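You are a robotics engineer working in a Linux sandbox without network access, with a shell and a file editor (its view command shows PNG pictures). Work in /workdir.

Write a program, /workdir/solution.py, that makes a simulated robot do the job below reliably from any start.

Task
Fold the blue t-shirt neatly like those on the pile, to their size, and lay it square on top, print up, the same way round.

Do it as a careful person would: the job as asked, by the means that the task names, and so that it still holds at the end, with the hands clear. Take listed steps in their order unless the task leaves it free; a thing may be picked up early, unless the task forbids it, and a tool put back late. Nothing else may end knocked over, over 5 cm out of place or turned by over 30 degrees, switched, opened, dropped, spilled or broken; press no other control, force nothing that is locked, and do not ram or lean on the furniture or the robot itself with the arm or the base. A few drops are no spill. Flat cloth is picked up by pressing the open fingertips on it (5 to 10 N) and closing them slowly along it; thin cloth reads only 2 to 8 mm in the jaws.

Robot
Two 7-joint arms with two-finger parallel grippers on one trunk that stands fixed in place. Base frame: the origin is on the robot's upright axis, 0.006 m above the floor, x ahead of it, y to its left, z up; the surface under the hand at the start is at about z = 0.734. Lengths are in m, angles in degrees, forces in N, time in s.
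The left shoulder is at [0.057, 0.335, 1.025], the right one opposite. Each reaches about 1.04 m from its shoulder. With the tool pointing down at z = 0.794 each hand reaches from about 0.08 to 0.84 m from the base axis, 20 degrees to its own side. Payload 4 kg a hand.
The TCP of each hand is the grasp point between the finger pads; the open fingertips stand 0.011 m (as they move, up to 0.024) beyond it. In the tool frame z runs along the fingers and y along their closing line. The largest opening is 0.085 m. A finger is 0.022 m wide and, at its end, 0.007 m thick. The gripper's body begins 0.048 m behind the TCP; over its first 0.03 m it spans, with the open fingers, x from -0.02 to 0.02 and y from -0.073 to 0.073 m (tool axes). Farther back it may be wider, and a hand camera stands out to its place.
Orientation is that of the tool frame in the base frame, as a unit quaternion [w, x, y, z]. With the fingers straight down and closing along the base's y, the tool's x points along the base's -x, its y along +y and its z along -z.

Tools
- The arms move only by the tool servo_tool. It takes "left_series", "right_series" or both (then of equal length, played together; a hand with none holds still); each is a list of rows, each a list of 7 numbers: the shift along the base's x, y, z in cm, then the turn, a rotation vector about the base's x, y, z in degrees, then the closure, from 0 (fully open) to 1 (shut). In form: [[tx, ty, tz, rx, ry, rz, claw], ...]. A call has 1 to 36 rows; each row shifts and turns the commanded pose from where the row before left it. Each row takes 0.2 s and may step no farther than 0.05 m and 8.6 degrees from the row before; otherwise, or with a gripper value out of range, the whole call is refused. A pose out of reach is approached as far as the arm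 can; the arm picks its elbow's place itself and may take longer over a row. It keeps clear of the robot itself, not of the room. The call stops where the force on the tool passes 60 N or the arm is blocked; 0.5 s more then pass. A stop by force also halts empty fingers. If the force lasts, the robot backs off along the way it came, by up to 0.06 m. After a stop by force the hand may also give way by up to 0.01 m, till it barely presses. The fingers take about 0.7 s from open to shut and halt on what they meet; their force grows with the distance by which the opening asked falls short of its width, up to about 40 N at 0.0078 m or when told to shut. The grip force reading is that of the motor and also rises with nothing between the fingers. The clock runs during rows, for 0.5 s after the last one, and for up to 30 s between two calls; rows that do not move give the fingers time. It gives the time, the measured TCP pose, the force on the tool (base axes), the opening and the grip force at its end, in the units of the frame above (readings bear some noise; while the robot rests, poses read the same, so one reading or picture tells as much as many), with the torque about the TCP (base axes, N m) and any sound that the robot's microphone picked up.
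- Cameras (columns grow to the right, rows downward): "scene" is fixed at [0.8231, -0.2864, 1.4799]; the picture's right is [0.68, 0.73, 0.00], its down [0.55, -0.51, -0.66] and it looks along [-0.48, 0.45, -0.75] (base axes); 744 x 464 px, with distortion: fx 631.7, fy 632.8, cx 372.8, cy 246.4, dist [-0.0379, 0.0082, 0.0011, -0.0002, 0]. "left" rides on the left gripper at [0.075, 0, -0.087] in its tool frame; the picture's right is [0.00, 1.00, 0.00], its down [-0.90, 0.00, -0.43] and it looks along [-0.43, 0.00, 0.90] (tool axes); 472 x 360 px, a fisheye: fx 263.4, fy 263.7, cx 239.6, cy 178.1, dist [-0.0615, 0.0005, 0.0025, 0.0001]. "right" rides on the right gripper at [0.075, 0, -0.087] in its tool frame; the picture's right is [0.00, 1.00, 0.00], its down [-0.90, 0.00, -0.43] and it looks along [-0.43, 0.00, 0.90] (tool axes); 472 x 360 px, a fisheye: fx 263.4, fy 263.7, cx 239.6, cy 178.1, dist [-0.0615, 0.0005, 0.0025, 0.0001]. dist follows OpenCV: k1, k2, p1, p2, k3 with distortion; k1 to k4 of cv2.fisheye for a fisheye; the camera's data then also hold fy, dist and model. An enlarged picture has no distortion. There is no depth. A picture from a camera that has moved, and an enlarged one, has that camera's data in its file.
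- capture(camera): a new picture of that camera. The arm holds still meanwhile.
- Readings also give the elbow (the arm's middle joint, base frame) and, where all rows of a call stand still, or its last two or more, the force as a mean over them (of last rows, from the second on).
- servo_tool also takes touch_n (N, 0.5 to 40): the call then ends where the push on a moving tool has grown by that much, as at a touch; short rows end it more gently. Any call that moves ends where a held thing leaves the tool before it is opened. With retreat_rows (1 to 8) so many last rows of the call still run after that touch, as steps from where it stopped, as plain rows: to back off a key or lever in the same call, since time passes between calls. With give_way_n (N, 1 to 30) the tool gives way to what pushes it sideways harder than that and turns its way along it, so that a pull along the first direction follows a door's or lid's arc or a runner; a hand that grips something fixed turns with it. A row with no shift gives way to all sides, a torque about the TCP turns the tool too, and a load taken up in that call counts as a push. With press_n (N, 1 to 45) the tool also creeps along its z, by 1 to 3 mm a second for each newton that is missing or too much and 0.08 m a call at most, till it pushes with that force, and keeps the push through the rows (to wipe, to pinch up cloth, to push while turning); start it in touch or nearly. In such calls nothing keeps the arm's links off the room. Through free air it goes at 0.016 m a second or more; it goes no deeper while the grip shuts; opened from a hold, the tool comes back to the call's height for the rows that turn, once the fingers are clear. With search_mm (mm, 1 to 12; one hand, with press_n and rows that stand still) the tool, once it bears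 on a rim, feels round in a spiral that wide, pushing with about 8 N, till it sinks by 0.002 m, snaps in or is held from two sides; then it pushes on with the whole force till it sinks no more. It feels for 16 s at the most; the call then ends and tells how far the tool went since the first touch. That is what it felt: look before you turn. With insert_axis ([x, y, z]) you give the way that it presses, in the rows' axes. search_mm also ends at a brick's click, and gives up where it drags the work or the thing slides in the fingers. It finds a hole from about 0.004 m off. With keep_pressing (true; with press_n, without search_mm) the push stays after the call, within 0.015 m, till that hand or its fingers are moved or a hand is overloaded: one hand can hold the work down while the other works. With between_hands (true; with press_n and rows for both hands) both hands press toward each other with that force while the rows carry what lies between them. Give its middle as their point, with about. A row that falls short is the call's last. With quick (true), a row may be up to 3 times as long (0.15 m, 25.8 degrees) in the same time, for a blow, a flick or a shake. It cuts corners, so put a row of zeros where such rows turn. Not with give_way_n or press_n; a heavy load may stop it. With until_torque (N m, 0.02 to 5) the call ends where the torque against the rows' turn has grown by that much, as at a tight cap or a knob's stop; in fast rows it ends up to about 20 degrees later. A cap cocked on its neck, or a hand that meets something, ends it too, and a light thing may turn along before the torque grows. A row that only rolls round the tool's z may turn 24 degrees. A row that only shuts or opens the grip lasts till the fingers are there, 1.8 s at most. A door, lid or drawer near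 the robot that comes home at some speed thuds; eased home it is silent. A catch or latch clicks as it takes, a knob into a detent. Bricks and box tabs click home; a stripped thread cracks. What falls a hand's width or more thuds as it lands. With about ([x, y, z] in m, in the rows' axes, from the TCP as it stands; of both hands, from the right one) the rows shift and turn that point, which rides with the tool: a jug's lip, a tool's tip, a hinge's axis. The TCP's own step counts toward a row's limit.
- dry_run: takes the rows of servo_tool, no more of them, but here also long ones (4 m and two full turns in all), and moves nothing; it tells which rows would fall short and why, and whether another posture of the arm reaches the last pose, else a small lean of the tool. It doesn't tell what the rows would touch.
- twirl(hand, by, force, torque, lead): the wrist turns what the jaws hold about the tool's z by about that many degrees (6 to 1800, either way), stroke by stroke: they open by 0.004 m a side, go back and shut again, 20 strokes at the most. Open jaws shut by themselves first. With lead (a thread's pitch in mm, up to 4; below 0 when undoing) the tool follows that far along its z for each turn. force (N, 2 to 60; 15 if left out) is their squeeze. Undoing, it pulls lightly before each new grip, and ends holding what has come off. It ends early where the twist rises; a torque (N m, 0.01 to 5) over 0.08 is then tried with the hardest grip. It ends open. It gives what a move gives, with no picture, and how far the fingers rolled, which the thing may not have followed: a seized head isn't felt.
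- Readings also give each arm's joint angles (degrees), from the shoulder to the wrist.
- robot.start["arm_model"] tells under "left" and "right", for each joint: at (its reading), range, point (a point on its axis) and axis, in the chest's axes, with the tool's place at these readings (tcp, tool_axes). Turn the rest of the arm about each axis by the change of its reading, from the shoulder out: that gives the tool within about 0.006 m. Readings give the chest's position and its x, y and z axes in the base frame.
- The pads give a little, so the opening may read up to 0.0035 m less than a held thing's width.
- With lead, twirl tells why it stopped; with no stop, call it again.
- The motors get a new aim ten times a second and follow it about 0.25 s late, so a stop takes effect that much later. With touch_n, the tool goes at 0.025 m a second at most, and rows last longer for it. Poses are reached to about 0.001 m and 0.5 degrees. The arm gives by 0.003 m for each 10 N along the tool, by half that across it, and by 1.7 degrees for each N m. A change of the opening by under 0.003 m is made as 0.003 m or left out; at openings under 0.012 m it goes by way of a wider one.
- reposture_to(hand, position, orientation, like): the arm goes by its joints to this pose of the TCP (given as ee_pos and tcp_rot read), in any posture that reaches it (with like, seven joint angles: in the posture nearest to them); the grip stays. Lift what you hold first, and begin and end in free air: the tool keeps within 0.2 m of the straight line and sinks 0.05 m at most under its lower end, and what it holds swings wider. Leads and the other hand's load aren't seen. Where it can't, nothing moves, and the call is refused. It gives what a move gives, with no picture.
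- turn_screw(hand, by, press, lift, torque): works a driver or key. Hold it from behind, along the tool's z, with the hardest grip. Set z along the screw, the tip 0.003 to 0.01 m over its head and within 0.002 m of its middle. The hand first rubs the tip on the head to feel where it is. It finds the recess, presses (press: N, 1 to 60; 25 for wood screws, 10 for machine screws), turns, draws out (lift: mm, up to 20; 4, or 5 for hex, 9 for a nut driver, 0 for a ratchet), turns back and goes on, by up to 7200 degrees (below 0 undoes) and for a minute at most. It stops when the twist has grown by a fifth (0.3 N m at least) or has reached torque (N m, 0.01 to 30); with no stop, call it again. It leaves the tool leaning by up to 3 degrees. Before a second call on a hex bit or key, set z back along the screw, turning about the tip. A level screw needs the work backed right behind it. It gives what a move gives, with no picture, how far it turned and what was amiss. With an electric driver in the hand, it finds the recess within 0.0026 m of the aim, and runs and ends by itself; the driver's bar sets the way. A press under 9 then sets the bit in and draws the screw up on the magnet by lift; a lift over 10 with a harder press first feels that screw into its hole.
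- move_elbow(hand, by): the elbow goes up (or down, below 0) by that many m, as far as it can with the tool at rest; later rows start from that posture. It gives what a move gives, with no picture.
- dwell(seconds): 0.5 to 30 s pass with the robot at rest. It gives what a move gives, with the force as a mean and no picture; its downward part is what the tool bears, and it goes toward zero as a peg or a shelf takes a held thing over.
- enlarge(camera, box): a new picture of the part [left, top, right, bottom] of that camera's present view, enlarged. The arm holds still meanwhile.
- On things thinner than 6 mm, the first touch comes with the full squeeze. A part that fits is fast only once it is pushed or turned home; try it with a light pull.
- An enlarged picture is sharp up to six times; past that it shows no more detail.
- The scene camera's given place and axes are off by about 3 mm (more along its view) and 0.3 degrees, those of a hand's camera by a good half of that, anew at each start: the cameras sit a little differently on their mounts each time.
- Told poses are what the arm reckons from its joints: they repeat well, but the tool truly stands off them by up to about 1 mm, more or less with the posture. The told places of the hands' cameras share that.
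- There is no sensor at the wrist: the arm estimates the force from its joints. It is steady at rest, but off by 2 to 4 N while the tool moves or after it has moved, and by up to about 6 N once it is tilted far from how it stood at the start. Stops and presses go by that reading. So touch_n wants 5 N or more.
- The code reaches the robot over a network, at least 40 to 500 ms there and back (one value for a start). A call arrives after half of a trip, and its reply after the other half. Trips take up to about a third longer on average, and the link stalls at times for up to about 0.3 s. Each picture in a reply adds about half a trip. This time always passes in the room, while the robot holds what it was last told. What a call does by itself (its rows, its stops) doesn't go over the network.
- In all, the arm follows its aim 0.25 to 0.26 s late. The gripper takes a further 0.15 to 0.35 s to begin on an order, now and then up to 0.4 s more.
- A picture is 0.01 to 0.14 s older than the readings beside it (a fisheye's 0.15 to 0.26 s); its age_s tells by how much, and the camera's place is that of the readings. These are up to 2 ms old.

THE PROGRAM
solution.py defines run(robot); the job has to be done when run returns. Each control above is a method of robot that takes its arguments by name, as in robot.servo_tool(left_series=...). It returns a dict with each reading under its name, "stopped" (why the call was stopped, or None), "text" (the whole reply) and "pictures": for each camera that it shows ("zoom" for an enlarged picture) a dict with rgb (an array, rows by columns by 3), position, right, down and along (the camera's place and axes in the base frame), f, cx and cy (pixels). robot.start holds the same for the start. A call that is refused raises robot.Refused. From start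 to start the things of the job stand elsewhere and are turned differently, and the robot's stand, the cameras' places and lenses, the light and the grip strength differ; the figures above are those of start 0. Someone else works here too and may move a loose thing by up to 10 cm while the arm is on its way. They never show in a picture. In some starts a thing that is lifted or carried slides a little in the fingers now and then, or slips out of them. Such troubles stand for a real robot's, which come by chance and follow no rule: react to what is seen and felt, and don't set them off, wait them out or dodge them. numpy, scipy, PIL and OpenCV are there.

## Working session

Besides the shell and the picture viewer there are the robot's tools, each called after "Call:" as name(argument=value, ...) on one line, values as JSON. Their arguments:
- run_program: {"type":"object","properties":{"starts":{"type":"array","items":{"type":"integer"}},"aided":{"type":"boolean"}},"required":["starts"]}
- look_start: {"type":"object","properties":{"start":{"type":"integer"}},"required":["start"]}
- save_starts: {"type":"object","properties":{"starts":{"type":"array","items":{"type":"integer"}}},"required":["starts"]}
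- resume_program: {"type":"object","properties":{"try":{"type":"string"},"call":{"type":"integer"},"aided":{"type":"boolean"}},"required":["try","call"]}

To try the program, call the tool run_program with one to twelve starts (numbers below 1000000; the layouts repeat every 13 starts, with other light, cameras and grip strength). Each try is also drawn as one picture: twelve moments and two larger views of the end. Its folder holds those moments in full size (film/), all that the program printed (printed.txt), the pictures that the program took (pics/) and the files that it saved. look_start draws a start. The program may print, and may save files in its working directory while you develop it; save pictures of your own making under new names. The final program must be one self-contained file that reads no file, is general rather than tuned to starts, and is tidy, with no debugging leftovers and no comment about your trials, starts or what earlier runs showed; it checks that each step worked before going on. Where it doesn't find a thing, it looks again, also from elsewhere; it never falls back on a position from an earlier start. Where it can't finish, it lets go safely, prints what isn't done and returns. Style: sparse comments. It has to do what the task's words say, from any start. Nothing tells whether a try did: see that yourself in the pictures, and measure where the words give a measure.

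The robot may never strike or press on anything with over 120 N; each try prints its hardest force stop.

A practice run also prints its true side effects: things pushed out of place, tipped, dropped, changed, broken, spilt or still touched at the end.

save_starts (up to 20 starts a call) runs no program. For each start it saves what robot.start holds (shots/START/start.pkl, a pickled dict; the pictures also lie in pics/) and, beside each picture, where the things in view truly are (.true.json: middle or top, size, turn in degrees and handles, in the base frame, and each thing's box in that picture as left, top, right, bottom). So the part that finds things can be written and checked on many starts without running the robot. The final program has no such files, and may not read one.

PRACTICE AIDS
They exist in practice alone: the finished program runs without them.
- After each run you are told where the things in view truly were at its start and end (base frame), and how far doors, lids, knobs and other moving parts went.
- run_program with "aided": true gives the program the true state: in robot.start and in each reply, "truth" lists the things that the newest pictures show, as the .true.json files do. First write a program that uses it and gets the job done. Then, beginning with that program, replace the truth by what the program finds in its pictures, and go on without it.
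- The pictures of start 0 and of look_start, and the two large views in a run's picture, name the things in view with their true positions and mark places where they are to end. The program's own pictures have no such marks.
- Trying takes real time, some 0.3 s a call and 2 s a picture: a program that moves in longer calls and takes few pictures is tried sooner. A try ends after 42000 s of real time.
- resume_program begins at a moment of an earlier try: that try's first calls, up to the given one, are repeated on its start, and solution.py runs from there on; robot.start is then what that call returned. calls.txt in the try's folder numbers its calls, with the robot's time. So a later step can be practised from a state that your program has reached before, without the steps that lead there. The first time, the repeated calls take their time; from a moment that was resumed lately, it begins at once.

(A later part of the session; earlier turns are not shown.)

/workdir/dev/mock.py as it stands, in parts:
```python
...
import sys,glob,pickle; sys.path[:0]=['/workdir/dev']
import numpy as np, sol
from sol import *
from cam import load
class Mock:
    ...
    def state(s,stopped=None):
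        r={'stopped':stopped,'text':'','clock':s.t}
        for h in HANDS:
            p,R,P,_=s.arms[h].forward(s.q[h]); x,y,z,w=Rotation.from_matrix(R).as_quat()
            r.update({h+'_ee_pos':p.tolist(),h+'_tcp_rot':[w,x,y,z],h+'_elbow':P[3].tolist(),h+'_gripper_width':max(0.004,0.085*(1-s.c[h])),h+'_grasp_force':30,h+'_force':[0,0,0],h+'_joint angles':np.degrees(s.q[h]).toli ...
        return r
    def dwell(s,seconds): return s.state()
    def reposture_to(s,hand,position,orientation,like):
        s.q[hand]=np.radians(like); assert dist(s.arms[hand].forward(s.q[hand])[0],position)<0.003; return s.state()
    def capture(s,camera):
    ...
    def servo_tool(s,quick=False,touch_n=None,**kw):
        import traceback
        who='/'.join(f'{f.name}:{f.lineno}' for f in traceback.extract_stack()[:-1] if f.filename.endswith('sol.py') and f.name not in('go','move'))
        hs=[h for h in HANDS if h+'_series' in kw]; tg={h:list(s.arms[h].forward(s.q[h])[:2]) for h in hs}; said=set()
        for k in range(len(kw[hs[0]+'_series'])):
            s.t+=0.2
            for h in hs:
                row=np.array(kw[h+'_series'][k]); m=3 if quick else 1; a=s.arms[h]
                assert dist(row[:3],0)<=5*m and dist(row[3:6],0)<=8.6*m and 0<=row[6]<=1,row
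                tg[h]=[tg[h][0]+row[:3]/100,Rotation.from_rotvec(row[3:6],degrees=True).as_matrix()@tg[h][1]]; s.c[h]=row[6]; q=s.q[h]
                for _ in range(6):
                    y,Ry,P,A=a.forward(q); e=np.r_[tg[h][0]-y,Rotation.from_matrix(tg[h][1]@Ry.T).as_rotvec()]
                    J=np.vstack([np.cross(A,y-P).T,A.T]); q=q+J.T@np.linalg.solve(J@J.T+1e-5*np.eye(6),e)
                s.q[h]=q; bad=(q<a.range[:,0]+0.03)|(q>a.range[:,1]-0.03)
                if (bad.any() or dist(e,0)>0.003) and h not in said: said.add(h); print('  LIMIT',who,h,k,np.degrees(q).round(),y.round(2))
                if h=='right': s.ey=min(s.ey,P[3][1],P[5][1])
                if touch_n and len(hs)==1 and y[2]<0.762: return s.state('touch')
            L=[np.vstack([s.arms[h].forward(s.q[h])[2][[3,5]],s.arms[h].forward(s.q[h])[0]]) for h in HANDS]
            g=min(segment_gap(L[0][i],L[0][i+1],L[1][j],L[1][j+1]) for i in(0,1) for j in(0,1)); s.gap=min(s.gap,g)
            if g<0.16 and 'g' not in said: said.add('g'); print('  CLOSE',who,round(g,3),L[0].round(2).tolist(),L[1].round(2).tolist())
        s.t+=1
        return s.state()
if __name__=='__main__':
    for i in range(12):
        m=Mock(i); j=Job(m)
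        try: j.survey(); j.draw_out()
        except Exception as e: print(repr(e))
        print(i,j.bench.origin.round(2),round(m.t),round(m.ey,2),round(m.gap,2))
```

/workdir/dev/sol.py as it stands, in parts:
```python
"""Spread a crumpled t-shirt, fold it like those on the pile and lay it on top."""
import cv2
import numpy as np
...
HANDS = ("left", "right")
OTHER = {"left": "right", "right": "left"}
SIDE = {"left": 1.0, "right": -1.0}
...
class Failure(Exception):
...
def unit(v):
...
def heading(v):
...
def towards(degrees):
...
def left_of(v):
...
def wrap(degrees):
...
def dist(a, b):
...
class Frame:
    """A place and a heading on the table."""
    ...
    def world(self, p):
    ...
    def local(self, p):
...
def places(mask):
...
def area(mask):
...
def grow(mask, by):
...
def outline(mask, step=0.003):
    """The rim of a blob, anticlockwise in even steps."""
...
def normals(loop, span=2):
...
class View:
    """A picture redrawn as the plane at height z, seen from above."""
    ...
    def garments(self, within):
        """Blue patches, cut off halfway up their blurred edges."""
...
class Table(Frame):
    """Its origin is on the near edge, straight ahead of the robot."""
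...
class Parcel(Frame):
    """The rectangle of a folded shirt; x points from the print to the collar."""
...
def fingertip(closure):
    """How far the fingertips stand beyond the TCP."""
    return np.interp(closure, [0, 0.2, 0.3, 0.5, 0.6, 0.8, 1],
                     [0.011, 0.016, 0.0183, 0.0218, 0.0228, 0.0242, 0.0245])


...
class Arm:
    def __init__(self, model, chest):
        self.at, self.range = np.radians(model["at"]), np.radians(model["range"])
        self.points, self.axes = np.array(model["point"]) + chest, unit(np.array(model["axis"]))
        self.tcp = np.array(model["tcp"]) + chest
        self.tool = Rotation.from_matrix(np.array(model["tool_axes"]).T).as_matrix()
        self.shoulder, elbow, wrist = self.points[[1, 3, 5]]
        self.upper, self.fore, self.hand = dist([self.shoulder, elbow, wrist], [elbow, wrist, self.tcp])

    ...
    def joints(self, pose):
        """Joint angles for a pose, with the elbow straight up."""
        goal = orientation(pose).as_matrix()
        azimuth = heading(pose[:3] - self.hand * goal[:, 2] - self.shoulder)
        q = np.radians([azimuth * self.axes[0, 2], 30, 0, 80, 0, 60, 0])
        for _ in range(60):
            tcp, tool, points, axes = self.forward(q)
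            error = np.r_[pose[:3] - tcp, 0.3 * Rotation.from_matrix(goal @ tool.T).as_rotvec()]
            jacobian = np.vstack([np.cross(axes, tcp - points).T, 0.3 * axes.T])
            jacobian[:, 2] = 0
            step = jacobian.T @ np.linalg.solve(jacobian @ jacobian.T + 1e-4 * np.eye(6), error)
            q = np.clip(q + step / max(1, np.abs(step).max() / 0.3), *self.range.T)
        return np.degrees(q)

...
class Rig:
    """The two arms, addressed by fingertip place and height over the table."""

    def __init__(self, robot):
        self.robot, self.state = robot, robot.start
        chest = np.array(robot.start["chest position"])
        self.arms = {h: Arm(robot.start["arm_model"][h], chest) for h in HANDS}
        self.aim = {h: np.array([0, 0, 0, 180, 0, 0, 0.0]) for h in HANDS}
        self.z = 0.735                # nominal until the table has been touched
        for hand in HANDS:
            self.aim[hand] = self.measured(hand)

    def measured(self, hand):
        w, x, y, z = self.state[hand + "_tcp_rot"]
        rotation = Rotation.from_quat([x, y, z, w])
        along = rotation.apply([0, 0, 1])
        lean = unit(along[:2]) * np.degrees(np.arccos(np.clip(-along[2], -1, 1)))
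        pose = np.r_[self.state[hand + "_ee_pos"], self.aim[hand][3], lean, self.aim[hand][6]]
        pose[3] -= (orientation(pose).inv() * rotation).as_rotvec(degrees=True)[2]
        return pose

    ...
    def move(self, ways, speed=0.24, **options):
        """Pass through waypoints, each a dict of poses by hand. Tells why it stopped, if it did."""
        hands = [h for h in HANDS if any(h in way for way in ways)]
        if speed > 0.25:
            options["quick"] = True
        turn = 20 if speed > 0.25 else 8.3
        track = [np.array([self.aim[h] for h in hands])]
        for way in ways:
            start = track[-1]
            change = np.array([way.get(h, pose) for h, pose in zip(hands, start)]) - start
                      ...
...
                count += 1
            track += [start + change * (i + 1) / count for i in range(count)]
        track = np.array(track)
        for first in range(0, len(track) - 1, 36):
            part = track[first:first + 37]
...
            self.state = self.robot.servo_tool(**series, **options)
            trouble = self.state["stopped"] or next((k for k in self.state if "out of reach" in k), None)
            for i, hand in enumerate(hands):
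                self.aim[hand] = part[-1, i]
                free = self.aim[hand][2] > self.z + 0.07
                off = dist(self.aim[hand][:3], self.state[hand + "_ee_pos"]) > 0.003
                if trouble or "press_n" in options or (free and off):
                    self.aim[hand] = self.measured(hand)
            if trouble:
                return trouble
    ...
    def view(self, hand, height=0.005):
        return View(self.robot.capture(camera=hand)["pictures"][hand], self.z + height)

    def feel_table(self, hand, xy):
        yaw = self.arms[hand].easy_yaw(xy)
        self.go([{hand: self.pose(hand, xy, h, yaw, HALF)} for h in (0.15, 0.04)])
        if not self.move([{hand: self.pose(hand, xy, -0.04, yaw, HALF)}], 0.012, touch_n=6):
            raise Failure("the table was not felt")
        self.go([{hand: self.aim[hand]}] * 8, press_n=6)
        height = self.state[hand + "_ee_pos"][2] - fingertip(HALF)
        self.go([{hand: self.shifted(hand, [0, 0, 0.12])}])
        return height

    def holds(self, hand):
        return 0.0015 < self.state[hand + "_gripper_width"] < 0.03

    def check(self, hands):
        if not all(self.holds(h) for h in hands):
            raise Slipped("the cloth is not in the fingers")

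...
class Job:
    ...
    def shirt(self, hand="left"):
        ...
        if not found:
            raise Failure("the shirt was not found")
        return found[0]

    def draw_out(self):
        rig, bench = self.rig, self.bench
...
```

View /workdir/v/m.png

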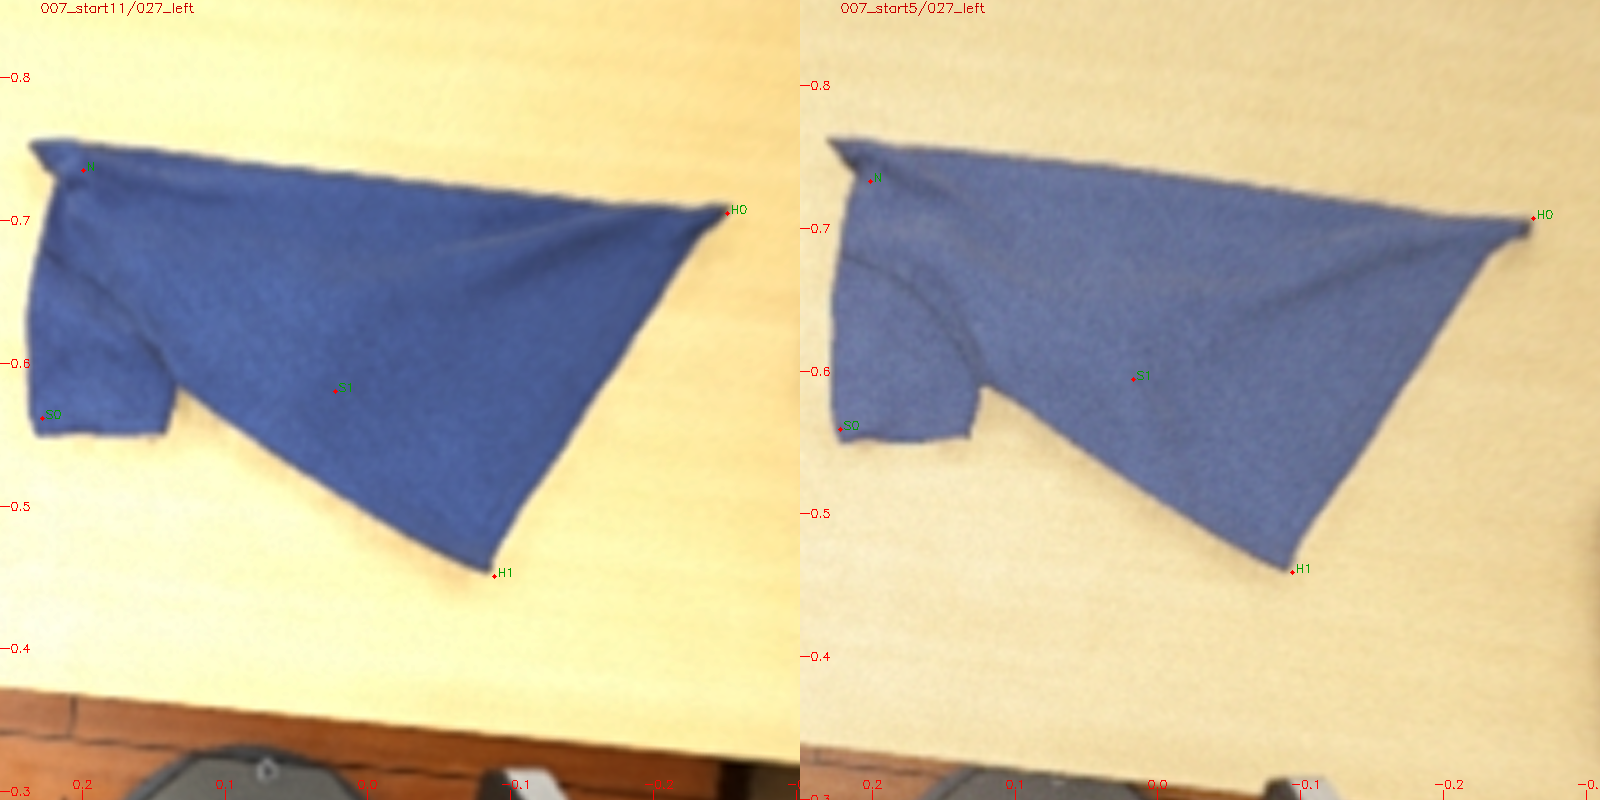

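View /workdir/v/n.png

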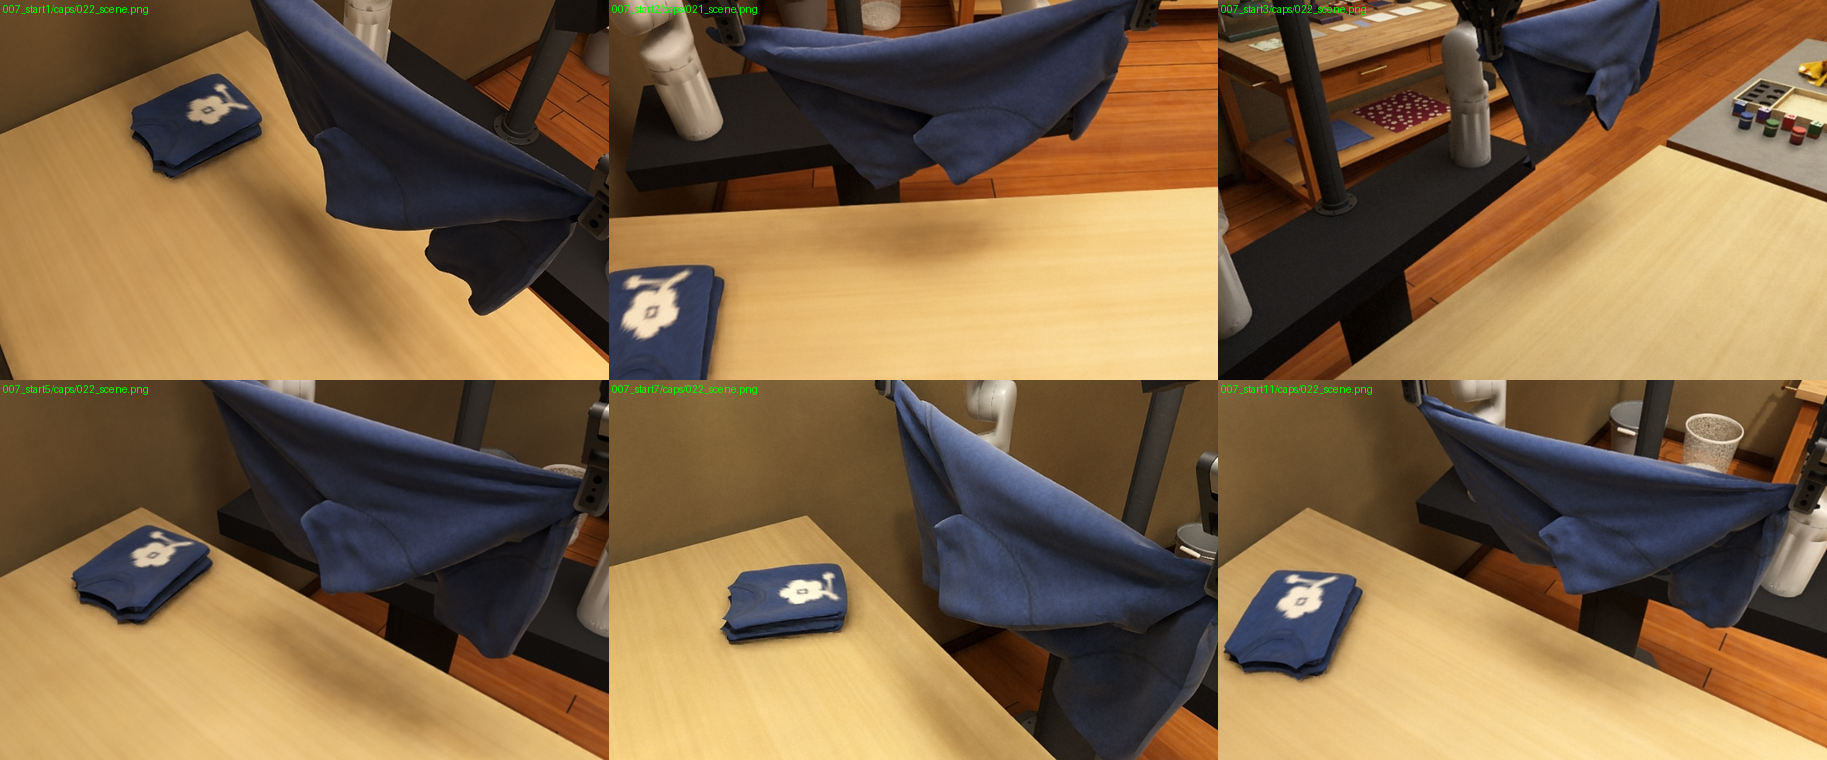

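```bash
cd /workdir && cp src/b_move.py dev/old_b_move.py && cat > src/b_move.py <<'E'
# ---------------------------------------------------------------- moving
# A pose is [x, y, z, yaw, lean towards x, lean towards y, closure].

HALF = 0.5
HAND_BALLS = np.array([[0, 0, 0.005, 0.022], [0, 0.045, -0.06, 0.026], [0, -0.045, -0.06, 0.026],
                       [0, 0, -0.115, 0.048], [0.07, 0, -0.105, 0.036], [0, 0, -0.2, 0.048]])
RADII = np.r_[HAND_BALLS[:, 3], 0.06, 0.065, 0.07, 0.08, 0.07, 0.06]


class Slipped(Failure):
    pass


def tool_axes(yaw, lean):
    way, angle = unit(lean), np.radians(dist(lean, 0))[..., None]
    ahead = np.moveaxis(towards(yaw), 0, -1)
    axes = []
    for level in (-ahead, left_of(ahead)):
        part = (level * way).sum(-1, keepdims=True)
        axes.append(np.concatenate([level + part * (np.cos(angle) - 1) * way, part * np.sin(angle)], -1))
    return np.stack(axes + [np.concatenate([way * np.sin(angle), -np.cos(angle)], -1)], -2)


def orientation(pose):
    return Rotation.from_matrix(tool_axes(pose[3], pose[4:6]).T)


def servo_rows(poses):
    return [[*(100 * (b[:3] - a[:3])).tolist(),
             *(orientation(b) * orientation(a).inv()).as_rotvec(degrees=True).tolist(),
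             float(np.clip(b[6], 0, 1))] for a, b in zip(poses[:-1], poses[1:])]


def fingertip(closure):
    """How far the fingertips stand beyond the TCP."""
    return np.interp(closure, [0, 0.2, 0.3, 0.5, 0.6, 0.8, 1],
                     [0.011, 0.016, 0.0183, 0.0218, 0.0228, 0.0242, 0.0245])


def over(value, limit):
    return np.maximum(value - limit, 0)


def minimise(residuals, guess, step, rounds=40):
    """Least squares for a function that takes a batch of guesses."""
    best = np.array(guess, float)
    dampings = np.array([1e-4, 1e-2, 0.1, 1, 10, 100])
    for _ in range(rounds):
        r = residuals(np.vstack([best, best + np.diag(np.broadcast_to(step, best.shape))]))
        slopes, before = r[1:] - r[0], (r[0] ** 2).sum()
        normal = slopes @ slopes.T
        scale = np.diag(np.diag(normal) + 1e-12)
        tries = np.array([best - step * np.linalg.solve(normal + d * scale, slopes @ r[0]) for d in dampings])
        costs = (residuals(tries) ** 2).sum(1)
        if costs.min() > 0.999 * before:
            return before, best
        best = tries[costs.argmin()]
    return costs.min(), best


class Arm:
    def __init__(self, model, chest):
        self.at, self.range = np.radians(model["at"]), np.radians(model["range"])
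        self.points, self.axes = np.array(model["point"]) + chest, unit(np.array(model["axis"]))
        self.tcp = np.array(model["tcp"]) + chest
        self.tool = Rotation.from_matrix(np.array(model["tool_axes"]).T).as_matrix()
        self.shoulder, elbow, wrist = self.points[[1, 3, 5]]
        self.upper, self.fore, self.hand = dist([self.shoulder, elbow, wrist], [elbow, wrist, self.tcp])

    def forward(self, joints):
        turn, shift, points, axes = np.eye(3), np.zeros(3), [], []
        steps = Rotation.from_rotvec(self.axes * (joints - self.at)[:, None]).as_matrix()
        for step, point, axis in zip(steps, self.points, self.axes):
            points.append(turn @ point + shift)
            axes.append(turn @ axis)
            turn, shift = turn @ step, shift + turn @ (point - step @ point)
        return turn @ self.tcp + shift, turn @ self.tool, np.array(points), np.array(axes)

    def joints(self, pose):
        """Joint angles for a pose, with the elbow straight up."""
        goal = orientation(pose).as_matrix()
        azimuth = heading(pose[:3] - self.hand * goal[:, 2] - self.shoulder)
        q = np.radians([azimuth * self.axes[0, 2], 30, 0, 80, 0, 60, 0])
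        for _ in range(60):
            tcp, tool, points, axes = self.forward(q)
            error = np.r_[pose[:3] - tcp, 0.3 * Rotation.from_matrix(goal @ tool.T).as_rotvec()]
            jacobian = np.vstack([np.cross(axes, tcp - points).T, 0.3 * axes.T])
            jacobian[:, 2] = 0
            step = jacobian.T @ np.linalg.solve(jacobian @ jacobian.T + 1e-4 * np.eye(6), error)
            q = np.clip(q + step / max(1, np.abs(step).max() / 0.3), *self.range.T)
        return np.degrees(q)

    def shape(self, tcp, axes):
        """Centres of balls round the arm with its elbow up, and how much it strains there."""
        along = axes[..., 2, :]
        wrist = tcp - self.hand * along
        reach, out = dist(wrist, self.shoulder)[..., None], unit(wrist - self.shoulder)
        foot = (self.upper ** 2 - self.fore ** 2 + reach ** 2) / (2 * reach)
        up = unit(np.array([0, 0, 1]) - out * out[..., 2:])
        elbow = self.shoulder + foot * out + np.sqrt(over(self.upper ** 2, foot ** 2)) * up
        bend = np.degrees(np.arccos(np.clip((unit(wrist - elbow) * along).sum(-1, keepdims=True), -1, 1)))
        strain = np.concatenate([200 * over(reach, self.upper + self.fore - 0.04), 200 * over(0.3, reach),
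                                 over(bend, 100) / 3], -1)
        links = [a + t * (b - a) for a, b in ((wrist, elbow), (elbow, self.shoulder)) for t in (0, 0.33, 0.66)]
        return np.concatenate([tcp[..., None, :] + HAND_BALLS[:, :3] @ axes, np.stack(links, -2)], -2), strain

    def easy_yaw(self, xy):
        return 180 + heading((xy[..., :2] - self.shoulder[:2]).T)


class Track:
    """The way of one pinch, as x, y and height of the fingertips; it takes hold at the first point.

    across: heading of the closing line, kept to within about `spare` degrees;
    turn and tilt: the change of yaw and the wanted lean at each point."""

    def __init__(self, points, across, spare=60, turn=0, tilt=0):
        self.points, self.across, self.spare = np.array(points, float), across, spare
        self.turn = np.broadcast_to(turn, len(points)).astype(float)
        self.tilt = np.broadcast_to(tilt, (len(points), 2)).astype(float)


class Rig:
    """The two arms, addressed by fingertip place and height over the table."""

    def __init__(self, robot):
        self.robot, self.state = robot, robot.start
        chest = np.array(robot.start["chest position"])
        self.arms = {h: Arm(robot.start["arm_model"][h], chest) for h in HANDS}
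        self.aim = {h: np.array([0, 0, 0, 180, 0, 0, 0.0]) for h in HANDS}
        self.z = 0.735                # nominal until the table has been touched
        for hand in HANDS:
            self.aim[hand] = self.measured(hand)

    def measured(self, hand):
        w, x, y, z = self.state[hand + "_tcp_rot"]
        rotation = Rotation.from_quat([x, y, z, w])
        along = rotation.apply([0, 0, 1])
        lean = unit(along[:2]) * np.degrees(np.arccos(np.clip(-along[2], -1, 1)))
        pose = np.r_[self.state[hand + "_ee_pos"], self.aim[hand][3], lean, self.aim[hand][6]]
        pose[3] -= (orientation(pose).inv() * rotation).as_rotvec(degrees=True)[2]
        return pose

    def pose(self, point, yaw, lean=(0, 0), closure=1.0):
        """Shut fingertips over the point, the hand's lowest part at its height."""
        axes, tip = tool_axes(yaw, np.array(lean, float)), fingertip(closure)
        parts = np.array([[0.011, 0.0425 * (1 - closure) + 0.007, tip], [0.02, 0.073, -0.048],
                          [0.085, 0.045, -0.075]])
        drop = (parts @ [abs(axes[0, 2]), abs(axes[1, 2]), -axes[2, 2]]).max()
        centre = -fingertip(1) * axes[2, 2]
        drop += (centre - drop) * np.clip(point[2] / 0.15, 0, 1)
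        return np.r_[point[:2] - fingertip(1) * axes[2, :2], self.z + point[2] + drop, yaw, lean, closure]

    def shifted(self, hand, by=(0, 0, 0), closure=None):
        pose = self.aim[hand] + np.r_[by, 0, 0, 0, 0]
        pose[6] = pose[6] if closure is None else closure
        return pose

    def postures(self, tracks, yaws):
        """Yaws and leans that keep the arms within reach and clear of each other along their tracks."""
        count = len(next(iter(tracks.values())).points)

        def unpack(x):
            for hand, part in zip(tracks, np.split(x, len(tracks), -1)):
                yield hand, part[..., :1] + tracks[hand].turn, part[..., 1:].reshape(*x.shape[:-1], count, 2)

        def residuals(x):
            parts, balls = [], []
            for (hand, yaw, lean), first in zip(unpack(x), yaws):
                track, arm, axes = tracks[hand], self.arms[hand], tool_axes(yaw, lean)
                centres, strain = arm.shape(track.points + [0, 0, self.z] - fingertip(1) * axes[..., 2, :], axes)
                most = 45 + 150 * track.points[:, 2]
                parts += [strain, (lean - track.tilt) / 30, np.diff(lean - track.tilt, axis=1) / 15,
                          (yaw[:, 0] - first) / track.spare, 100 * axes[:, 0, 1, 2], over(dist(lean, 0), most) / 3,
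                          over(np.abs(yaw - arm.easy_yaw(track.points)), 130) / 5]
                balls.append(centres)
            if len(balls) == 2:
                gaps = dist(balls[0][..., None, :], balls[1][..., None, :, :]) - RADII - RADII[:, None]
                parts.append(150 * over(0.035, gaps.min(-1)))
            return np.hstack([p.reshape(len(x), -1) for p in parts])

        cost, best = minimise(residuals, np.hstack([np.r_[yaw, np.zeros(2 * count)] for yaw in yaws]), 0.05)
        return cost, {h: list(zip(tracks[h].points, yaw, lean)) for h, yaw, lean in unpack(best)}

    def plan(self, tracks, hands=None):
        """Cost and steps (point, yaw, lean) by hand, for the best sharing of one or two tracks."""
        options = []
        for order in [hands] if hands else itertools.permutations(HANDS, len(tracks)):
            choices = []
            for hand, track in zip(order, tracks):
                easy = np.mean(self.arms[hand].easy_yaw(track.points) - track.turn)
                offs = wrap(track.across + np.array([90, 270]) - easy)
                choices.append([(easy + off, abs(off) / 100) for off in offs if abs(off) < 135])
            for choice in itertools.product(*choices):
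                yaws, twists = zip(*choice)
                cost, steps = self.postures(dict(zip(order, tracks)), yaws)
                options.append((cost + sum(twists), steps))
        return min(options, key=lambda option: option[0])

    def move(self, ways, speed=0.24, **options):
        """Pass through waypoints, each a dict of poses by hand. Tells why it stopped, if it did."""
        hands = [h for h in HANDS if any(h in way for way in ways)]
        if speed > 0.25:
            options["quick"] = True
        turn = 14 if speed > 0.25 else 8.3
        track = [np.array([self.aim[h] for h in hands])]
        for way in ways:
            start = track[-1]
            change = np.array([way.get(h, pose) for h, pose in zip(hands, start)]) - start
            need = max(dist(change[:, :3], 0).max() / (0.2 * speed), dist(change[:, 3:6], 0).max() / turn)
            count = max(1, int(np.ceil(need)))
            while any(dist(row[3:6], 0) > turn + 0.2 for s, c in zip(start, change)
                      for row in servo_rows([s + c * i / count for i in range(count + 1)])):
                count += 1
            track += [start + change * (i + 1) / count for i in range(count)]
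        track = np.array(track)
        for first in range(0, len(track) - 1, 36):
            part = track[first:first + 37]
            series = {h + "_series": servo_rows(part[:, i]) for i, h in enumerate(hands)}
            self.state = self.robot.servo_tool(**series, **options)
            trouble = self.state["stopped"] or next((k for k in self.state if "out of reach" in k), None)
            for i, hand in enumerate(hands):
                self.aim[hand] = part[-1, i]
                free = self.aim[hand][2] > self.z + 0.1
                off = dist(self.aim[hand][:3], self.state[hand + "_ee_pos"]) > 0.003
                if trouble or "press_n" in options or (free and off):
                    self.aim[hand] = self.measured(hand)
            if trouble:
                return trouble
        return None

    def go(self, ways, speed=0.24, **options):
        trouble = self.move(ways, speed, **options)
        if trouble:
            raise Failure(trouble)

    def reposture(self, hand, pose):
        x, y, z, w = orientation(pose).as_quat().tolist()
        self.state = self.robot.reposture_to(hand=hand, position=pose[:3].tolist(), orientation=[w, x, y, z],
                                             like=self.arms[hand].joints(pose).tolist())
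        self.aim[hand][:6] = pose[:6]
        if self.state["stopped"]:
            self.aim[hand] = self.measured(hand)
            raise Failure(self.state["stopped"])

    def raise_elbow(self, hand):
        pose = self.aim[hand].copy()
        centres, _ = self.arms[hand].shape(pose[:3], tool_axes(pose[3], pose[4:6]))
        if dist(centres[-3], self.state[hand + "_elbow"]) > 0.04:
            self.reposture(hand, pose)

    def view(self, hand, height=0.005):
        return View(self.robot.capture(camera=hand)["pictures"][hand], self.z + height)

    def feel_table(self, hand, xy):
        def at(height):
            return {hand: self.pose(np.r_[xy, height], self.arms[hand].easy_yaw(xy), closure=HALF)}

        self.go([at(0.15), at(0.04)])
        if not self.move([at(-0.04)], 0.012, touch_n=6):
            raise Failure("the table was not felt")
        self.go([{hand: self.aim[hand]}] * 8, press_n=6)
        height = self.state[hand + "_ee_pos"][2] - fingertip(HALF)
        self.go([{hand: self.shifted(hand, [0, 0, 0.12])}])
        return height

    def holds(self, hand):
        return 0.0015 < self.state[hand + "_gripper_width"] < 0.035

    def check(self, hands):
        if not all(self.holds(h) for h in hands):
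            raise Slipped("the cloth is not in the fingers")

    def way(self, steps, index, closure=1.0, rise=0.0):
        return {h: self.pose(s[index][0] + [0, 0, rise], *s[index][1:], closure) for h, s in steps.items()}

    def pinch(self, steps, closure=HALF):
        self.go([self.way(steps, 0, closure, 0.2)], 0.4)
        ways = [self.way(steps, 0, closure, rise) for rise in (0.04, 0.008, 0.001)]
        for i, shut in enumerate(np.r_[np.linspace(closure, 1, 5), 1]):
            ways.append(self.way(steps, 0, shut, 0.0008))
            for pose in ways[-1].values():
                pose[:2] += 0.0006 * (-1) ** i * towards(pose[3])
        self.go(ways)
        self.check(steps)

    def follow(self, steps, first=1, last=None, speed=0.24):
        indices = range(len(next(iter(steps.values()))))[first:last]
        self.go([self.way(steps, i) for i in indices], speed)
        self.check(steps)

    def shake(self, steps, index, times=3):
        if self.move([self.way(steps, index, rise=rise) for rise in (0.05, -0.04) * times + (0,)], 0.6):
            self.go([self.way(steps, index)])
        self.check(steps)

    def release(self, hands, closure=0.65):
        ways = []
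        for back, rise in ((0.001, 0), (0.002, 0), (0.003, 0), (0.004, 0), (0.035, 0.005), (0.06, 0.1)):
            ways.append({h: self.shifted(h, [0, 0, rise] - orientation(self.aim[h]).apply([0, 0, back]), closure)
                         for h in hands})
        self.go(ways)
E
sed -i 's/^import cv2$/import itertools\n\nimport cv2/' src/a_see.py
cat > src/c_job.py <<'E'
# ---------------------------------------------------------------- the job

def sharpness(rim, span=8):
    ahead, behind = unit(np.roll(rim, -span, 0) - rim), unit(rim - np.roll(rim, span, 0))
    return np.degrees(np.arctan2((left_of(behind) * ahead).sum(1), (behind * ahead).sum(1)))


def arc(start, end, rise, land, count=7):
    t = np.linspace(0, np.pi, count)
    share = (1 - np.cos(t)) / 2 * 0.6 + 0.4 * t / np.pi
    return np.c_[start + share[:, None] * (end - start), rise * np.sin(t) + land * share]


class Job:
    def __init__(self, robot):
        self.rig = Rig(robot)

    def park(self, hands=HANDS):
        self.rig.go([{h: self.rest[h] for h in hands}], 0.4)
        if len(hands) == 2:
            for hand in hands:
                self.rig.raise_elbow(hand)

    def survey(self):
        rig = self.rig
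        self.rest = {h: np.array([0.38, 0.2 * SIDE[h], 1.27, 180, 25, 0, 0]) for h in HANDS}
        for hand in sorted(HANDS, key=lambda h: SIDE[h] * rig.aim[h][1]):
            rig.reposture(hand, self.rest[hand])
        rig.robot.dwell(seconds=0.5)
        views = {h: rig.view(h) for h in HANDS}
        self.table = Table(views.values())
        found = views["right"].garments(self.table.mask)
        self.pile = max((Parcel(g) for g in found), key=lambda p: area(p.motif))
        free = places(grow(self.table.mask, -0.07) & ~grow(np.any(found, 0), 0.13))
        spot = free[np.argmin(dist(free, [0.5, 0.2]))]
        rig.z = rig.feel_table("left", spot)
        low = self.table.local(self.pile.rim)[:, 1].max()
        v = min(max(self.table.local([0.6, 0])[1], low + 0.33), self.table.left - 0.32)
        u = max(0.25, 0.55 - self.table.world([0, v])[0])
        self.bench = Frame(self.table.world([u, v]), self.table.angle)
        self.rest["left"][1] = max(self.bench.origin[1] + 0.05, 0.15)
        self.rest["right"][1] = self.rest["left"][1] - 0.35
        self.park()

    def shirt(self, hand="left"):
        view = self.rig.view(hand)
        found = [g for g in view.garments(grow(self.table.mask, 0.02) & ~grow(self.pile.mask, 0.03))]
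        if not found:
            raise Failure("the shirt was not found")
        return found[0]

    def step_aside(self, hand):
        self.rig.go([{hand: np.array([0.33, 0.37 if hand == "right" else 0.55, 1.25, 180, 25, -10, 0])
                      * [1, SIDE[hand], 1, 1, 1, SIDE[hand], 1]}], 0.4)

    def draw_out(self, xy, out, centre):
        """Hang the shirt from one point and trail it along the bench."""
        rig, bench = self.rig, self.bench
        path = np.array([[-0.04, -0.17, 0.56], [-0.04, -0.19, 0.5], [-0.04, -0.06, 0.36], [-0.04, 0.13, 0.17],
                         [-0.04, 0.25, 0.04], [-0.04, 0.28, 0.008]])
        points = np.vstack([np.r_[xy, 0], np.r_[(xy + centre) / 2, 0.15], np.r_[centre, 0.42],
                            np.c_[bench.world(path[:, :2]), path[:, 2]]])
        turn = wrap(bench.angle + 90 - heading(out)) * np.clip(np.arange(len(points)) / 2 - 0.5, 0, 1)
        cost, steps = rig.plan([Track(points, heading(out) + 90, turn=turn)], ["left"])
        print("draw_out", cost)
        self.step_aside("right")
        rig.pinch(steps)
        rig.follow(steps, 1, 4, 0.35)
        rig.shake(steps, 3)
        rig.follow(steps, 4, speed=0.35)
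        rig.release(steps)
        self.park()

    def spread(self, grips, outs, span, angle, end, drop, speed=0.35, shakes=3):
        """Hang the shirt from two points and lay it down towards the heading `angle`.

        The first grip ends on the left of that heading, and their middle at `end`."""
        rig, frame = self.rig, Frame(end, angle)
        run = drop + 0.04
        path = np.array([[0.1 - run, drop + 0.07], [-run, drop + 0.02], [-0.68 * run, 0.68 * drop],
                         [-0.38 * run, 0.34 * drop], [-0.06, 0.035], [0, 0.008]])
        middle, line = np.mean(grips, 0), grips[0] - grips[1]
        swing = wrap(angle + 90 - heading(line))
        tracks = []
        for side, grip, out in zip((1, -1), grips, outs):
            points = [np.r_[grip, 0]]
            for share, height in ((0, 0.1), (0.3, 0.55 * drop), (0.65, 0.9 * drop)):
                centre = middle + share * (frame.world([path[0, 0], 0]) - middle)
                width = dist(line, 0) + share * (span - dist(line, 0))
                points.append(np.r_[centre + side * width / 2 * towards(heading(line) + share * swing), height])
            points += [np.r_[frame.world([x, side * span / 2]), height] for x, height in path]
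            tilt = np.r_[np.zeros(len(points) - 3), 10, 25, 30][:, None] * -frame.x
            tracks.append(Track(points, heading(out) + 90, turn=swing * np.r_[0, 0, 0.3, 0.65, np.ones(len(path))],
                                tilt=tilt))
        cost, steps = rig.plan(tracks)
        print("spread", cost, list(steps))
        rig.pinch(steps)
        rig.follow(steps, 1, 5, 0.3)
        if shakes:
            rig.shake(steps, 4, shakes)
        rig.view("scene")
        rig.follow(steps, 5, speed=speed)
        rig.release(steps)
        self.park()

    def fold(self, starts, ends, across, land=0.012, rise=0.4, tilt=30, closure=HALF, speed=0.15):
        rig, tracks = self.rig, []
        for start, end in zip(starts, ends):
            points = arc(start, end, rise * dist(start, end), land)
            lean = np.linspace(0, tilt, len(points))[:, None] * unit(start - end)
            tracks.append(Track(points, across, 15, tilt=lean))
        cost, steps = rig.plan(tracks)
        print("fold", cost, {h: (round(s[0][1]), s[0][2].round(), s[-1][2].round()) for h, s in steps.items()})
        if len(steps) == 1:
            self.step_aside(OTHER[next(iter(steps))])
        rig.pinch(steps, closure)
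        rig.follow(steps, speed=speed)
        rig.release(steps)
        self.park()
E
cat > dev/e2.py <<'E'
def keys(robot):
    t=[t for t in robot.truth if 'neck' in t][0]; return np.array(t['own_corners']+[t['neck']])[:,:2]
def unfold(job,n,robot,speed=0.35,shakes=3):
    bench=job.bench
    mask=job.shirt(); rim,centre=outline(mask),places(mask).mean(0)
    i=np.argmax(sharpness(rim,4)+sharpness(rim)+600*dist(rim,centre)); out=normals(rim,8)[i]
    job.draw_out(rim[i]-0.016*out,out,centre)
    rim=outline(job.shirt()); N=normals(rim,8); S=0.0003*sharpness(rim)
    ij=list(np.unravel_index(np.argmax(dist(rim[:,None],rim[None])+S+S[:,None]),(len(rim),)*2)); ij.sort(key=lambda i:-rim[i,1])
    g=rim[ij]-0.016*N[ij]
    if hasattr(robot,'fake'): g=bench.world([[-0.04,0.27],[-0.04,-0.18]])
    job.spread(g,N[ij],dist(*g)+0.015,bench.angle,bench.world([0.12,0.05]),0.28)
    rim=outline(job.shirt()); N=normals(rim,8); S=sharpness(rim); K=keys(robot)
    ij=[np.argmax(S-3000*dist(rim,k)) for k in K[:2]]; g=rim[ij]-0.018*N[ij]
    if hasattr(robot,'fake'): g=bench.world([[0.11,-0.19],[-0.13,-0.06]])
    job.spread(g,N[ij],0.275,bench.angle-90,bench.world([0,-0.21]),0.44,speed,shakes)
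    job.shirt(); job.shirt('right')
def experiment(job,n,robot):
    job.survey(); print(job.rig.z,job.bench.origin)
    unfold(job,n,robot,[0.24,0.4,0.6][n%3])
    for side in (1,-1):
        if side==1:
            K=keys(robot); h=K[:2].mean(0); F=Frame(h,heading(K[4]-h))
            if hasattr(robot,'fake'): F=Frame(job.bench.world([0,-0.22]),job.bench.angle+90)
        L=F.local(keys(robot))
        if hasattr(robot,'fake'): L=np.array([[0,.15],[0,-.15],[.32,.235],[.32,-.235]])
        hem=L[:2][np.argmax(side*L[:2,1])]+[0.03,-side*0.012]; sl=L[2:4][np.argmax(side*L[2:4,1])]+[0.005,-side*0.015]
        st=np.array([hem,sl]); en=st*[1,-1]+[0,side*2*0.088]
        job.fold(F.world(st),F.world(en),F.angle+90*(n%2),closure=[0.5,0.62][n//2%2])
        job.shirt()
    st=np.array([[0.41,0.07],[0.41,-0.07]]); en=np.array([[0.03,0.07],[0.03,-0.07]])
    job.fold(F.world(st),F.world(en),F.angle+90*(n//4%2),land=0.02,rise=0.42)
    job.shirt(); job.shirt('right'); job.rig.view('scene')
E
python3 - <<'E'
s=open('/workdir/dev/mock.py').read()
s=s.replace("import numpy as np, sol\nfrom sol import *","sys.path.insert(0,'/workdir')\nimport numpy as np\nfrom solution import *")
s=s.replace("f.filename.endswith('sol.py') and f.name not in('go','move')","f.filename.endswith('solution.py') and f.name not in('go','move','experiment')").replace("f'{f.name}:{f.lineno}'","f.name")
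a=s.index("            L=[np.vstack"); b=s.index("        s.t+=1\n")
s=s[:a]+'''            B=[]
            for h in HANDS:
                p,R,P,_=s.arms[h].forward(s.q[h]); B.append(np.vstack([p+HAND_BALLS[:,:3]@R.T]+[a+t*(b-a) for a,b in((P[5],P[3]),(P[3],P[1])) for t in(0,.33,.66)]))
            r=np.minimum(RADII,0.055); G=dist(B[0][:,None],B[1][None])-r-r[:,None]; g=G.min(); s.gap=min(s.gap,g)
            if g<0.02 and 'g' not in said: said.add('g'); print('  CLOSE',who,k,round(g,3),np.unravel_index(G.argmin(),G.shape))
'''+s[b:]
a=s.index("if __name__")
s=s[:a]+'''if __name__=='__main__':
    import time,json; np.set_printoptions(precision=3,suppress=True,legacy='1.25')
    for i in map(int,sys.argv[1:] or range(12)):
        m=Mock(i); j=Job(m); m.fake=1; m.truth=[{'own_corners':np.random.rand(4,3).tolist(),'neck':[0,0,0]}]; t=time.time()
        try: experiment(j,i,m)
        except Failure as e: print(repr(e))
        print('==',i,j.bench.origin.round(2),round(m.t),round(m.ey,2),round(m.gap,3),round(time.time()-t))
'''
open('/workdir/dev/mock.py','w').write(s)
E
./build.sh dev/e2.py && python3 dev/mock.py 0 1 2 7 9 10 | sed 's/array//g' | cut -c1-200
```

```text
0.7401082352941177 [0.61  0.286]
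draw_out 5.200462303377466
  LIMIT unfold/draw_out/shake left 1 [ -2.  19. -40.  52.  15.  83.  48.] [0.58 0.1  1.28]
  LIMIT unfold/draw_out/follow left 0 [ 2899. -1383. -1429.   321. -1101.  3379. -1394.] [0.58 0.1  1.26]
  LIMIT unfold/draw_out/release left 0 [ 2842. -1321. -1423.   270. -1113.  3383. -1359.] [0.54 0.56 0.77]
  LIMIT unfold/draw_out/park left 0 [ 2851. -1345. -1437.   272. -1113.  3404. -1378.] [0.51 0.53 0.99]
spread 11.114114008276527 ['left', 'right']
spread 270.1130380708794 ['left', 'right']
  CLOSE unfold/spread/pinch 6 0.009 (7, 6)
  CLOSE unfold/spread/pinch 0 -0.039 (8, 6)
  CLOSE unfold/spread/follow 0 0.003 (8, 7)
  CLOSE unfold/spread/follow 2 -0.008 (9, 7)
fold 2.502157028663661 {'right': (185, ([2., 0.]), ([-10.,  11.])), 'left': (185, ([1., 0.]), ([-18.,  -1.]))}
  LIMIT fold/release left 7 [ -6.  71.   5.   7.  -4. 120.   1.] [0.67 0.4  0.93]
fold 3.027792161544356 {'right': (190, ([27.,  5.]), ([33.,  4.])), 'left': (185, ([12.,  1.]), ([31.,  3.]))}
fold 16.18910026172293 {'right': (224, ([34., 33.]), ([16., 36.])), 'left': (185, ([0., 0.]), ([ 5., 16.]))}
  CLOSE fold/pinch 7 0.016 (10, 6)
== 0 [0.61 0.29] 123 -0.5 -0.094 3
0.7401082352941171 [0.55  0.037]
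draw_out 7.434006598155079
  LIMIT unfold/draw_out/shake left 3 [ 76.  24.  59.  54. -34.  76.  62.] [ 0.49 -0.12  1.28]
  LIMIT unfold/draw_out/follow left 0 [ -714.   776.  -324.  -523.   321.  -579. -1117.] [0.33 0.11 1.29]
  LIMIT unfold/draw_out/release left 0 [ -753.   831.  -311.  -467.   285.  -593. -1049.] [0.52 0.32 0.77]
  LIMIT unfold/draw_out/park left 0 [ -745.   808.  -325.  -460.   262.  -582. -1079.] [0.49 0.3  0.98]
spread 3.2069074606000854 ['left', 'right']
  LIMIT unfold/spread/release left 7 [  2.  72.  20.   3. -19. 117.  65.] [0.7  0.31 0.93]
  LIMIT unfold/spread/release right 7 [ 12.  72.   2.   4. -11. 115. -70.] [ 0.68 -0.16  0.93]
  LIMIT unfold/spread/park left 0 [  -13.   178.    -2.  1114.  2463.  -572. -1726.] [0.01 0.34 0.83]
spread 18.29295627624946 ['left', 'right']
fold 1.4500297779427227 {'right': (268, ([0., 0.]), ([-30.,   1.])), 'left': (88, ([-0., -0.]), ([-23.,  -1.]))}
  LIMIT fold/release left 6 [ 19.  71.  29.  18. -32. 116.  81.] [0.63 0.14 0.89]
  LIMIT fold/park left 0 [ 2437.   -77.   169.   879.   642. -1643.  1857.] [0.33 0.33 0.98]
fold 3.583225106313476 {'right': (268, ([-0., -0.]), ([30., -1.])), 'left': (102, ([  4., -20.]), ([30., -3.]))}
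fold 6.792211561050198 {'right': (179, ([16., -0.]), ([16., 39.])), 'left': (179, ([-4.,  0.]), ([10., -1.]))}
  CLOSE fold/pinch 5 -0.021 (8, 6)
  CLOSE fold/pinch 0 -0.02 (8, 6)
== 1 [0.55 0.04] 120 -0.6 -0.038 3
0.7401082352941173 [0.581 0.055]
draw_out 7.557795105965118
  LIMIT unfold/draw_out/shake left 5 [ 79.  23.  74.  60. -45.  75.  73.] [ 0.61 -0.08  1.24]
spread 4.791158336506037 ['left', 'right']
spread 24.89493994484319 ['left', 'right']
  CLOSE unfold/spread/pinch 3 0.018 (1, 2)
  CLOSE unfold/spread/shake 6 0.015 (8, 3)
  CLOSE unfold/spread/follow 0 -0.012 (9, 5)
fold 1.0744790742955315 {'right': (174, ([ 0., -0.]), ([-30.,   3.])), 'left': (174, ([ 1., -0.]), ([-16.,  -1.]))}
  LIMIT fold/release left 7 [ 14.  74.   8.  -0. -13. 122. -10.] [0.66 0.16 0.94]
  LIMIT fold/release right 7 [-160.  -62. -153.   34.  -30.  116.  -13.] [ 0.56 -0.13  0.93]
  LIMIT fold/park left 0 [-6516.  -632. -2760.  5101. -3308.  2363.  1702.] [-0.34  0.13  0.49]
fold 0.9930809790155879 {'right': (174, ([-0.,  0.]), ([30., -3.])), 'left': (173, ([15., -2.]), ([31., -4.]))}
fold 9.32241000969968 {'right': (178, ([22., -1.]), ([28., 17.])), 'left': (173, ([ 2., -0.]), ([10., -2.]))}
  CLOSE fold/pinch 5 0.009 (8, 6)
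  CLOSE fold/pinch 0 -0.018 (8, 6)
== 2 [0.58 0.05] 116 -0.55 -0.038 2
0.7401082352941182 [0.705 0.185]
draw_out 9.320647488042475
  LIMIT unfold/draw_out/shake left 5 [182. -24. 140.  53.  19.  67.  42.] [0.64 0.02 1.27]
  LIMIT unfold/draw_out/follow left 0 [191. -30. 142.  41.  24.  78.  41.] [0.64 0.   1.26]
spread 15.26752059820539 ['left', 'right']
spread 133.28730660210468 ['left', 'right']
  CLOSE unfold/spread/follow 3 -0.037 (7, 6)
  CLOSE unfold/spread/follow 1 0.0 (8, 6)
fold 6.337593619463879 {'right': (267, ([0., 0.]), ([-4.,  4.])), 'left': (87, ([-0., -0.]), ([ 1., -1.]))}
fold 26.802287190886638 {'right': (243, ([17., 33.]), ([32.,  1.])), 'left': (140, ([ 35., -29.]), ([33., -4.]))}
  LIMIT fold/park left 0 [ -33.   21.  -48.  110. -142.  -27.  174.] [0.58 0.29 0.99]
fold 18.078212131198946 {'right': (247, ([18., 43.]), ([18., 38.])), 'left': (250, ([ 6., 16.]), ([18., -1.]))}
== 7 [0.7  0.18] 120 -0.54 -0.07 4
0.740108235294118 [0.576 0.224]
draw_out 4.690252449179123
  LIMIT unfold/draw_out/shake left 0 [ 24.  39.  15. -15. -22. 125.  50.] [0.55 0.06 1.37]
  LIMIT unfold/draw_out/follow left 0 [ 222.  333.   28.  -38. -198.   96.   60.] [0.55 0.04 1.26]
  LIMIT unfold/draw_out/release left 0 [ 171.  316.   23. -104. -216.   37.  138.] [0.5  0.5  0.77]
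  LIMIT unfold/draw_out/park left 0 [ 186.  338.   38.  -98. -202.   61.  112.] [0.48 0.47 0.98]
spread 6.708576863561392 ['left', 'right']
  LIMIT unfold/spread/pinch left 0 [ 221.  370.   28.  -88. -171.   82.   -6.] [0.41 0.32 1.21]
  LIMIT unfold/spread/pinch left 0 [ 188.  324.   45.  -91. -208.   64.   75.] [0.51 0.49 0.92]
  LIMIT unfold/spread/follow left 0 [ 184.  315.   38.  -99. -215.   49.   82.] [0.51 0.49 0.82]
  LIMIT unfold/spread/shake left 0 [ 191.  340.   53.  -68. -196.   98.   69.] [0.44 0.49 1.16]
  LIMIT unfold/spread/follow left 0 [ 200.  348.   56.  -90. -191.   81.   68.] [0.39 0.49 1.09]
  LIMIT unfold/spread/release left 0 [ 175.  285.   40.  -35. -212.   88.   59.] [0.67 0.52 0.78]
  LIMIT unfold/spread/park left 0 [-2480. -1465.  2448.  2893.    38.  1547.  2162.] [0.4  0.29 1.88]
spread 26.93177655469195 ['left', 'right']
  CLOSE unfold/spread/pinch 5 0.004 (8, 6)
  CLOSE unfold/spread/pinch 0 0.001 (8, 6)
  LIMIT unfold/spread/shake left 0 [-10.  39.   6.   1. -12. 109.  32.] [0.68 0.41 1.32]
  CLOSE unfold/spread/shake 0 -0.012 (8, 2)
  LIMIT unfold/spread/follow left 0 [ -380.  2902.  -450. -2378.  4069. -2752.  -365.] [0.43 0.33 1.29]
  CLOSE unfold/spread/follow 0 -0.038 (2, 3)
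  LIMIT unfold/spread/release left 0 [ -340.  2969.  -452. -2483.  4077. -2784.  -390.] [0.73 0.02 0.78]
  LIMIT unfold/spread/park left 0 [ -346.  2953.  -460. -2468.  4069. -2767.  -398.] [0.66 0.04 0.98]
fold 2.235441713538733 {'right': (277, ([0., 0.]), ([-15.,  -1.])), 'left': (97, ([-1.,  6.]), ([-26.,  -3.]))}
  LIMIT fold/release left 6 [ -2.  76.   5.   5.  -7. 125.  84.] [0.64 0.34 0.89]
  LIMIT fold/release right 7 [ 31.  72. -12.   5.   4. 117.  62.] [0.58 0.03 0.94]
fold 6.138792148697821 {'right': (262, ([ 4., 26.]), ([30.,  6.])), 'left': (111, ([  6., -15.]), ([29.,  2.]))}
fold 8.690830823117636 {'right': (204, ([36., 16.]), ([13., 37.])), 'left': (187, ([1., 0.]), ([0., 8.]))}
  CLOSE fold/pinch 6 -0.006 (10, 6)
  CLOSE fold/pinch 0 -0.018 (10, 6)
== 9 [0.58 0.22] 122 -0.54 -0.065 3
0.7401082352941186 [0.619 0.001]
draw_out 12.833993201175238
spread 5.263590587829244 ['left', 'right']
spread 25.121169720469965 ['right', 'left']
fold 1.4052809047555685 {'right': (183, ([0., 0.]), ([-27.,  -1.])), 'left': (183, ([1., 0.]), ([-13.,  -7.]))}
  LIMIT fold/release right 6 [ 12.  77.   6.   3. -12. 126. -11.] [ 0.62 -0.19  0.89]
  LIMIT fold/release left 7 [ 14.  73.  -2.   1.  -9. 116. -21.] [0.67 0.12 0.94]
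  LIMIT fold/park left 0 [  38. -281.  -54. 1030.   57. -578.   -7.] [0.55 0.34 1.03]
fold 1.4808050563207091 {'right': (183, ([4., 0.]), ([30.,  1.])), 'left': (181, ([20.,  0.]), ([32.,  1.]))}
  LIMIT fold/pinch right 6 [ 13.  68.  34.   5. -32. 104.  -7.] [ 0.75 -0.19  0.96]
fold 11.576262095108163 {'left': (182, ([42.,  1.]), ([15.,  6.])), 'right': (199, ([21.,  7.]), ([-1., 35.]))}
== 10 [0.62 0.  ] 116 -0.46 0.029 2
```

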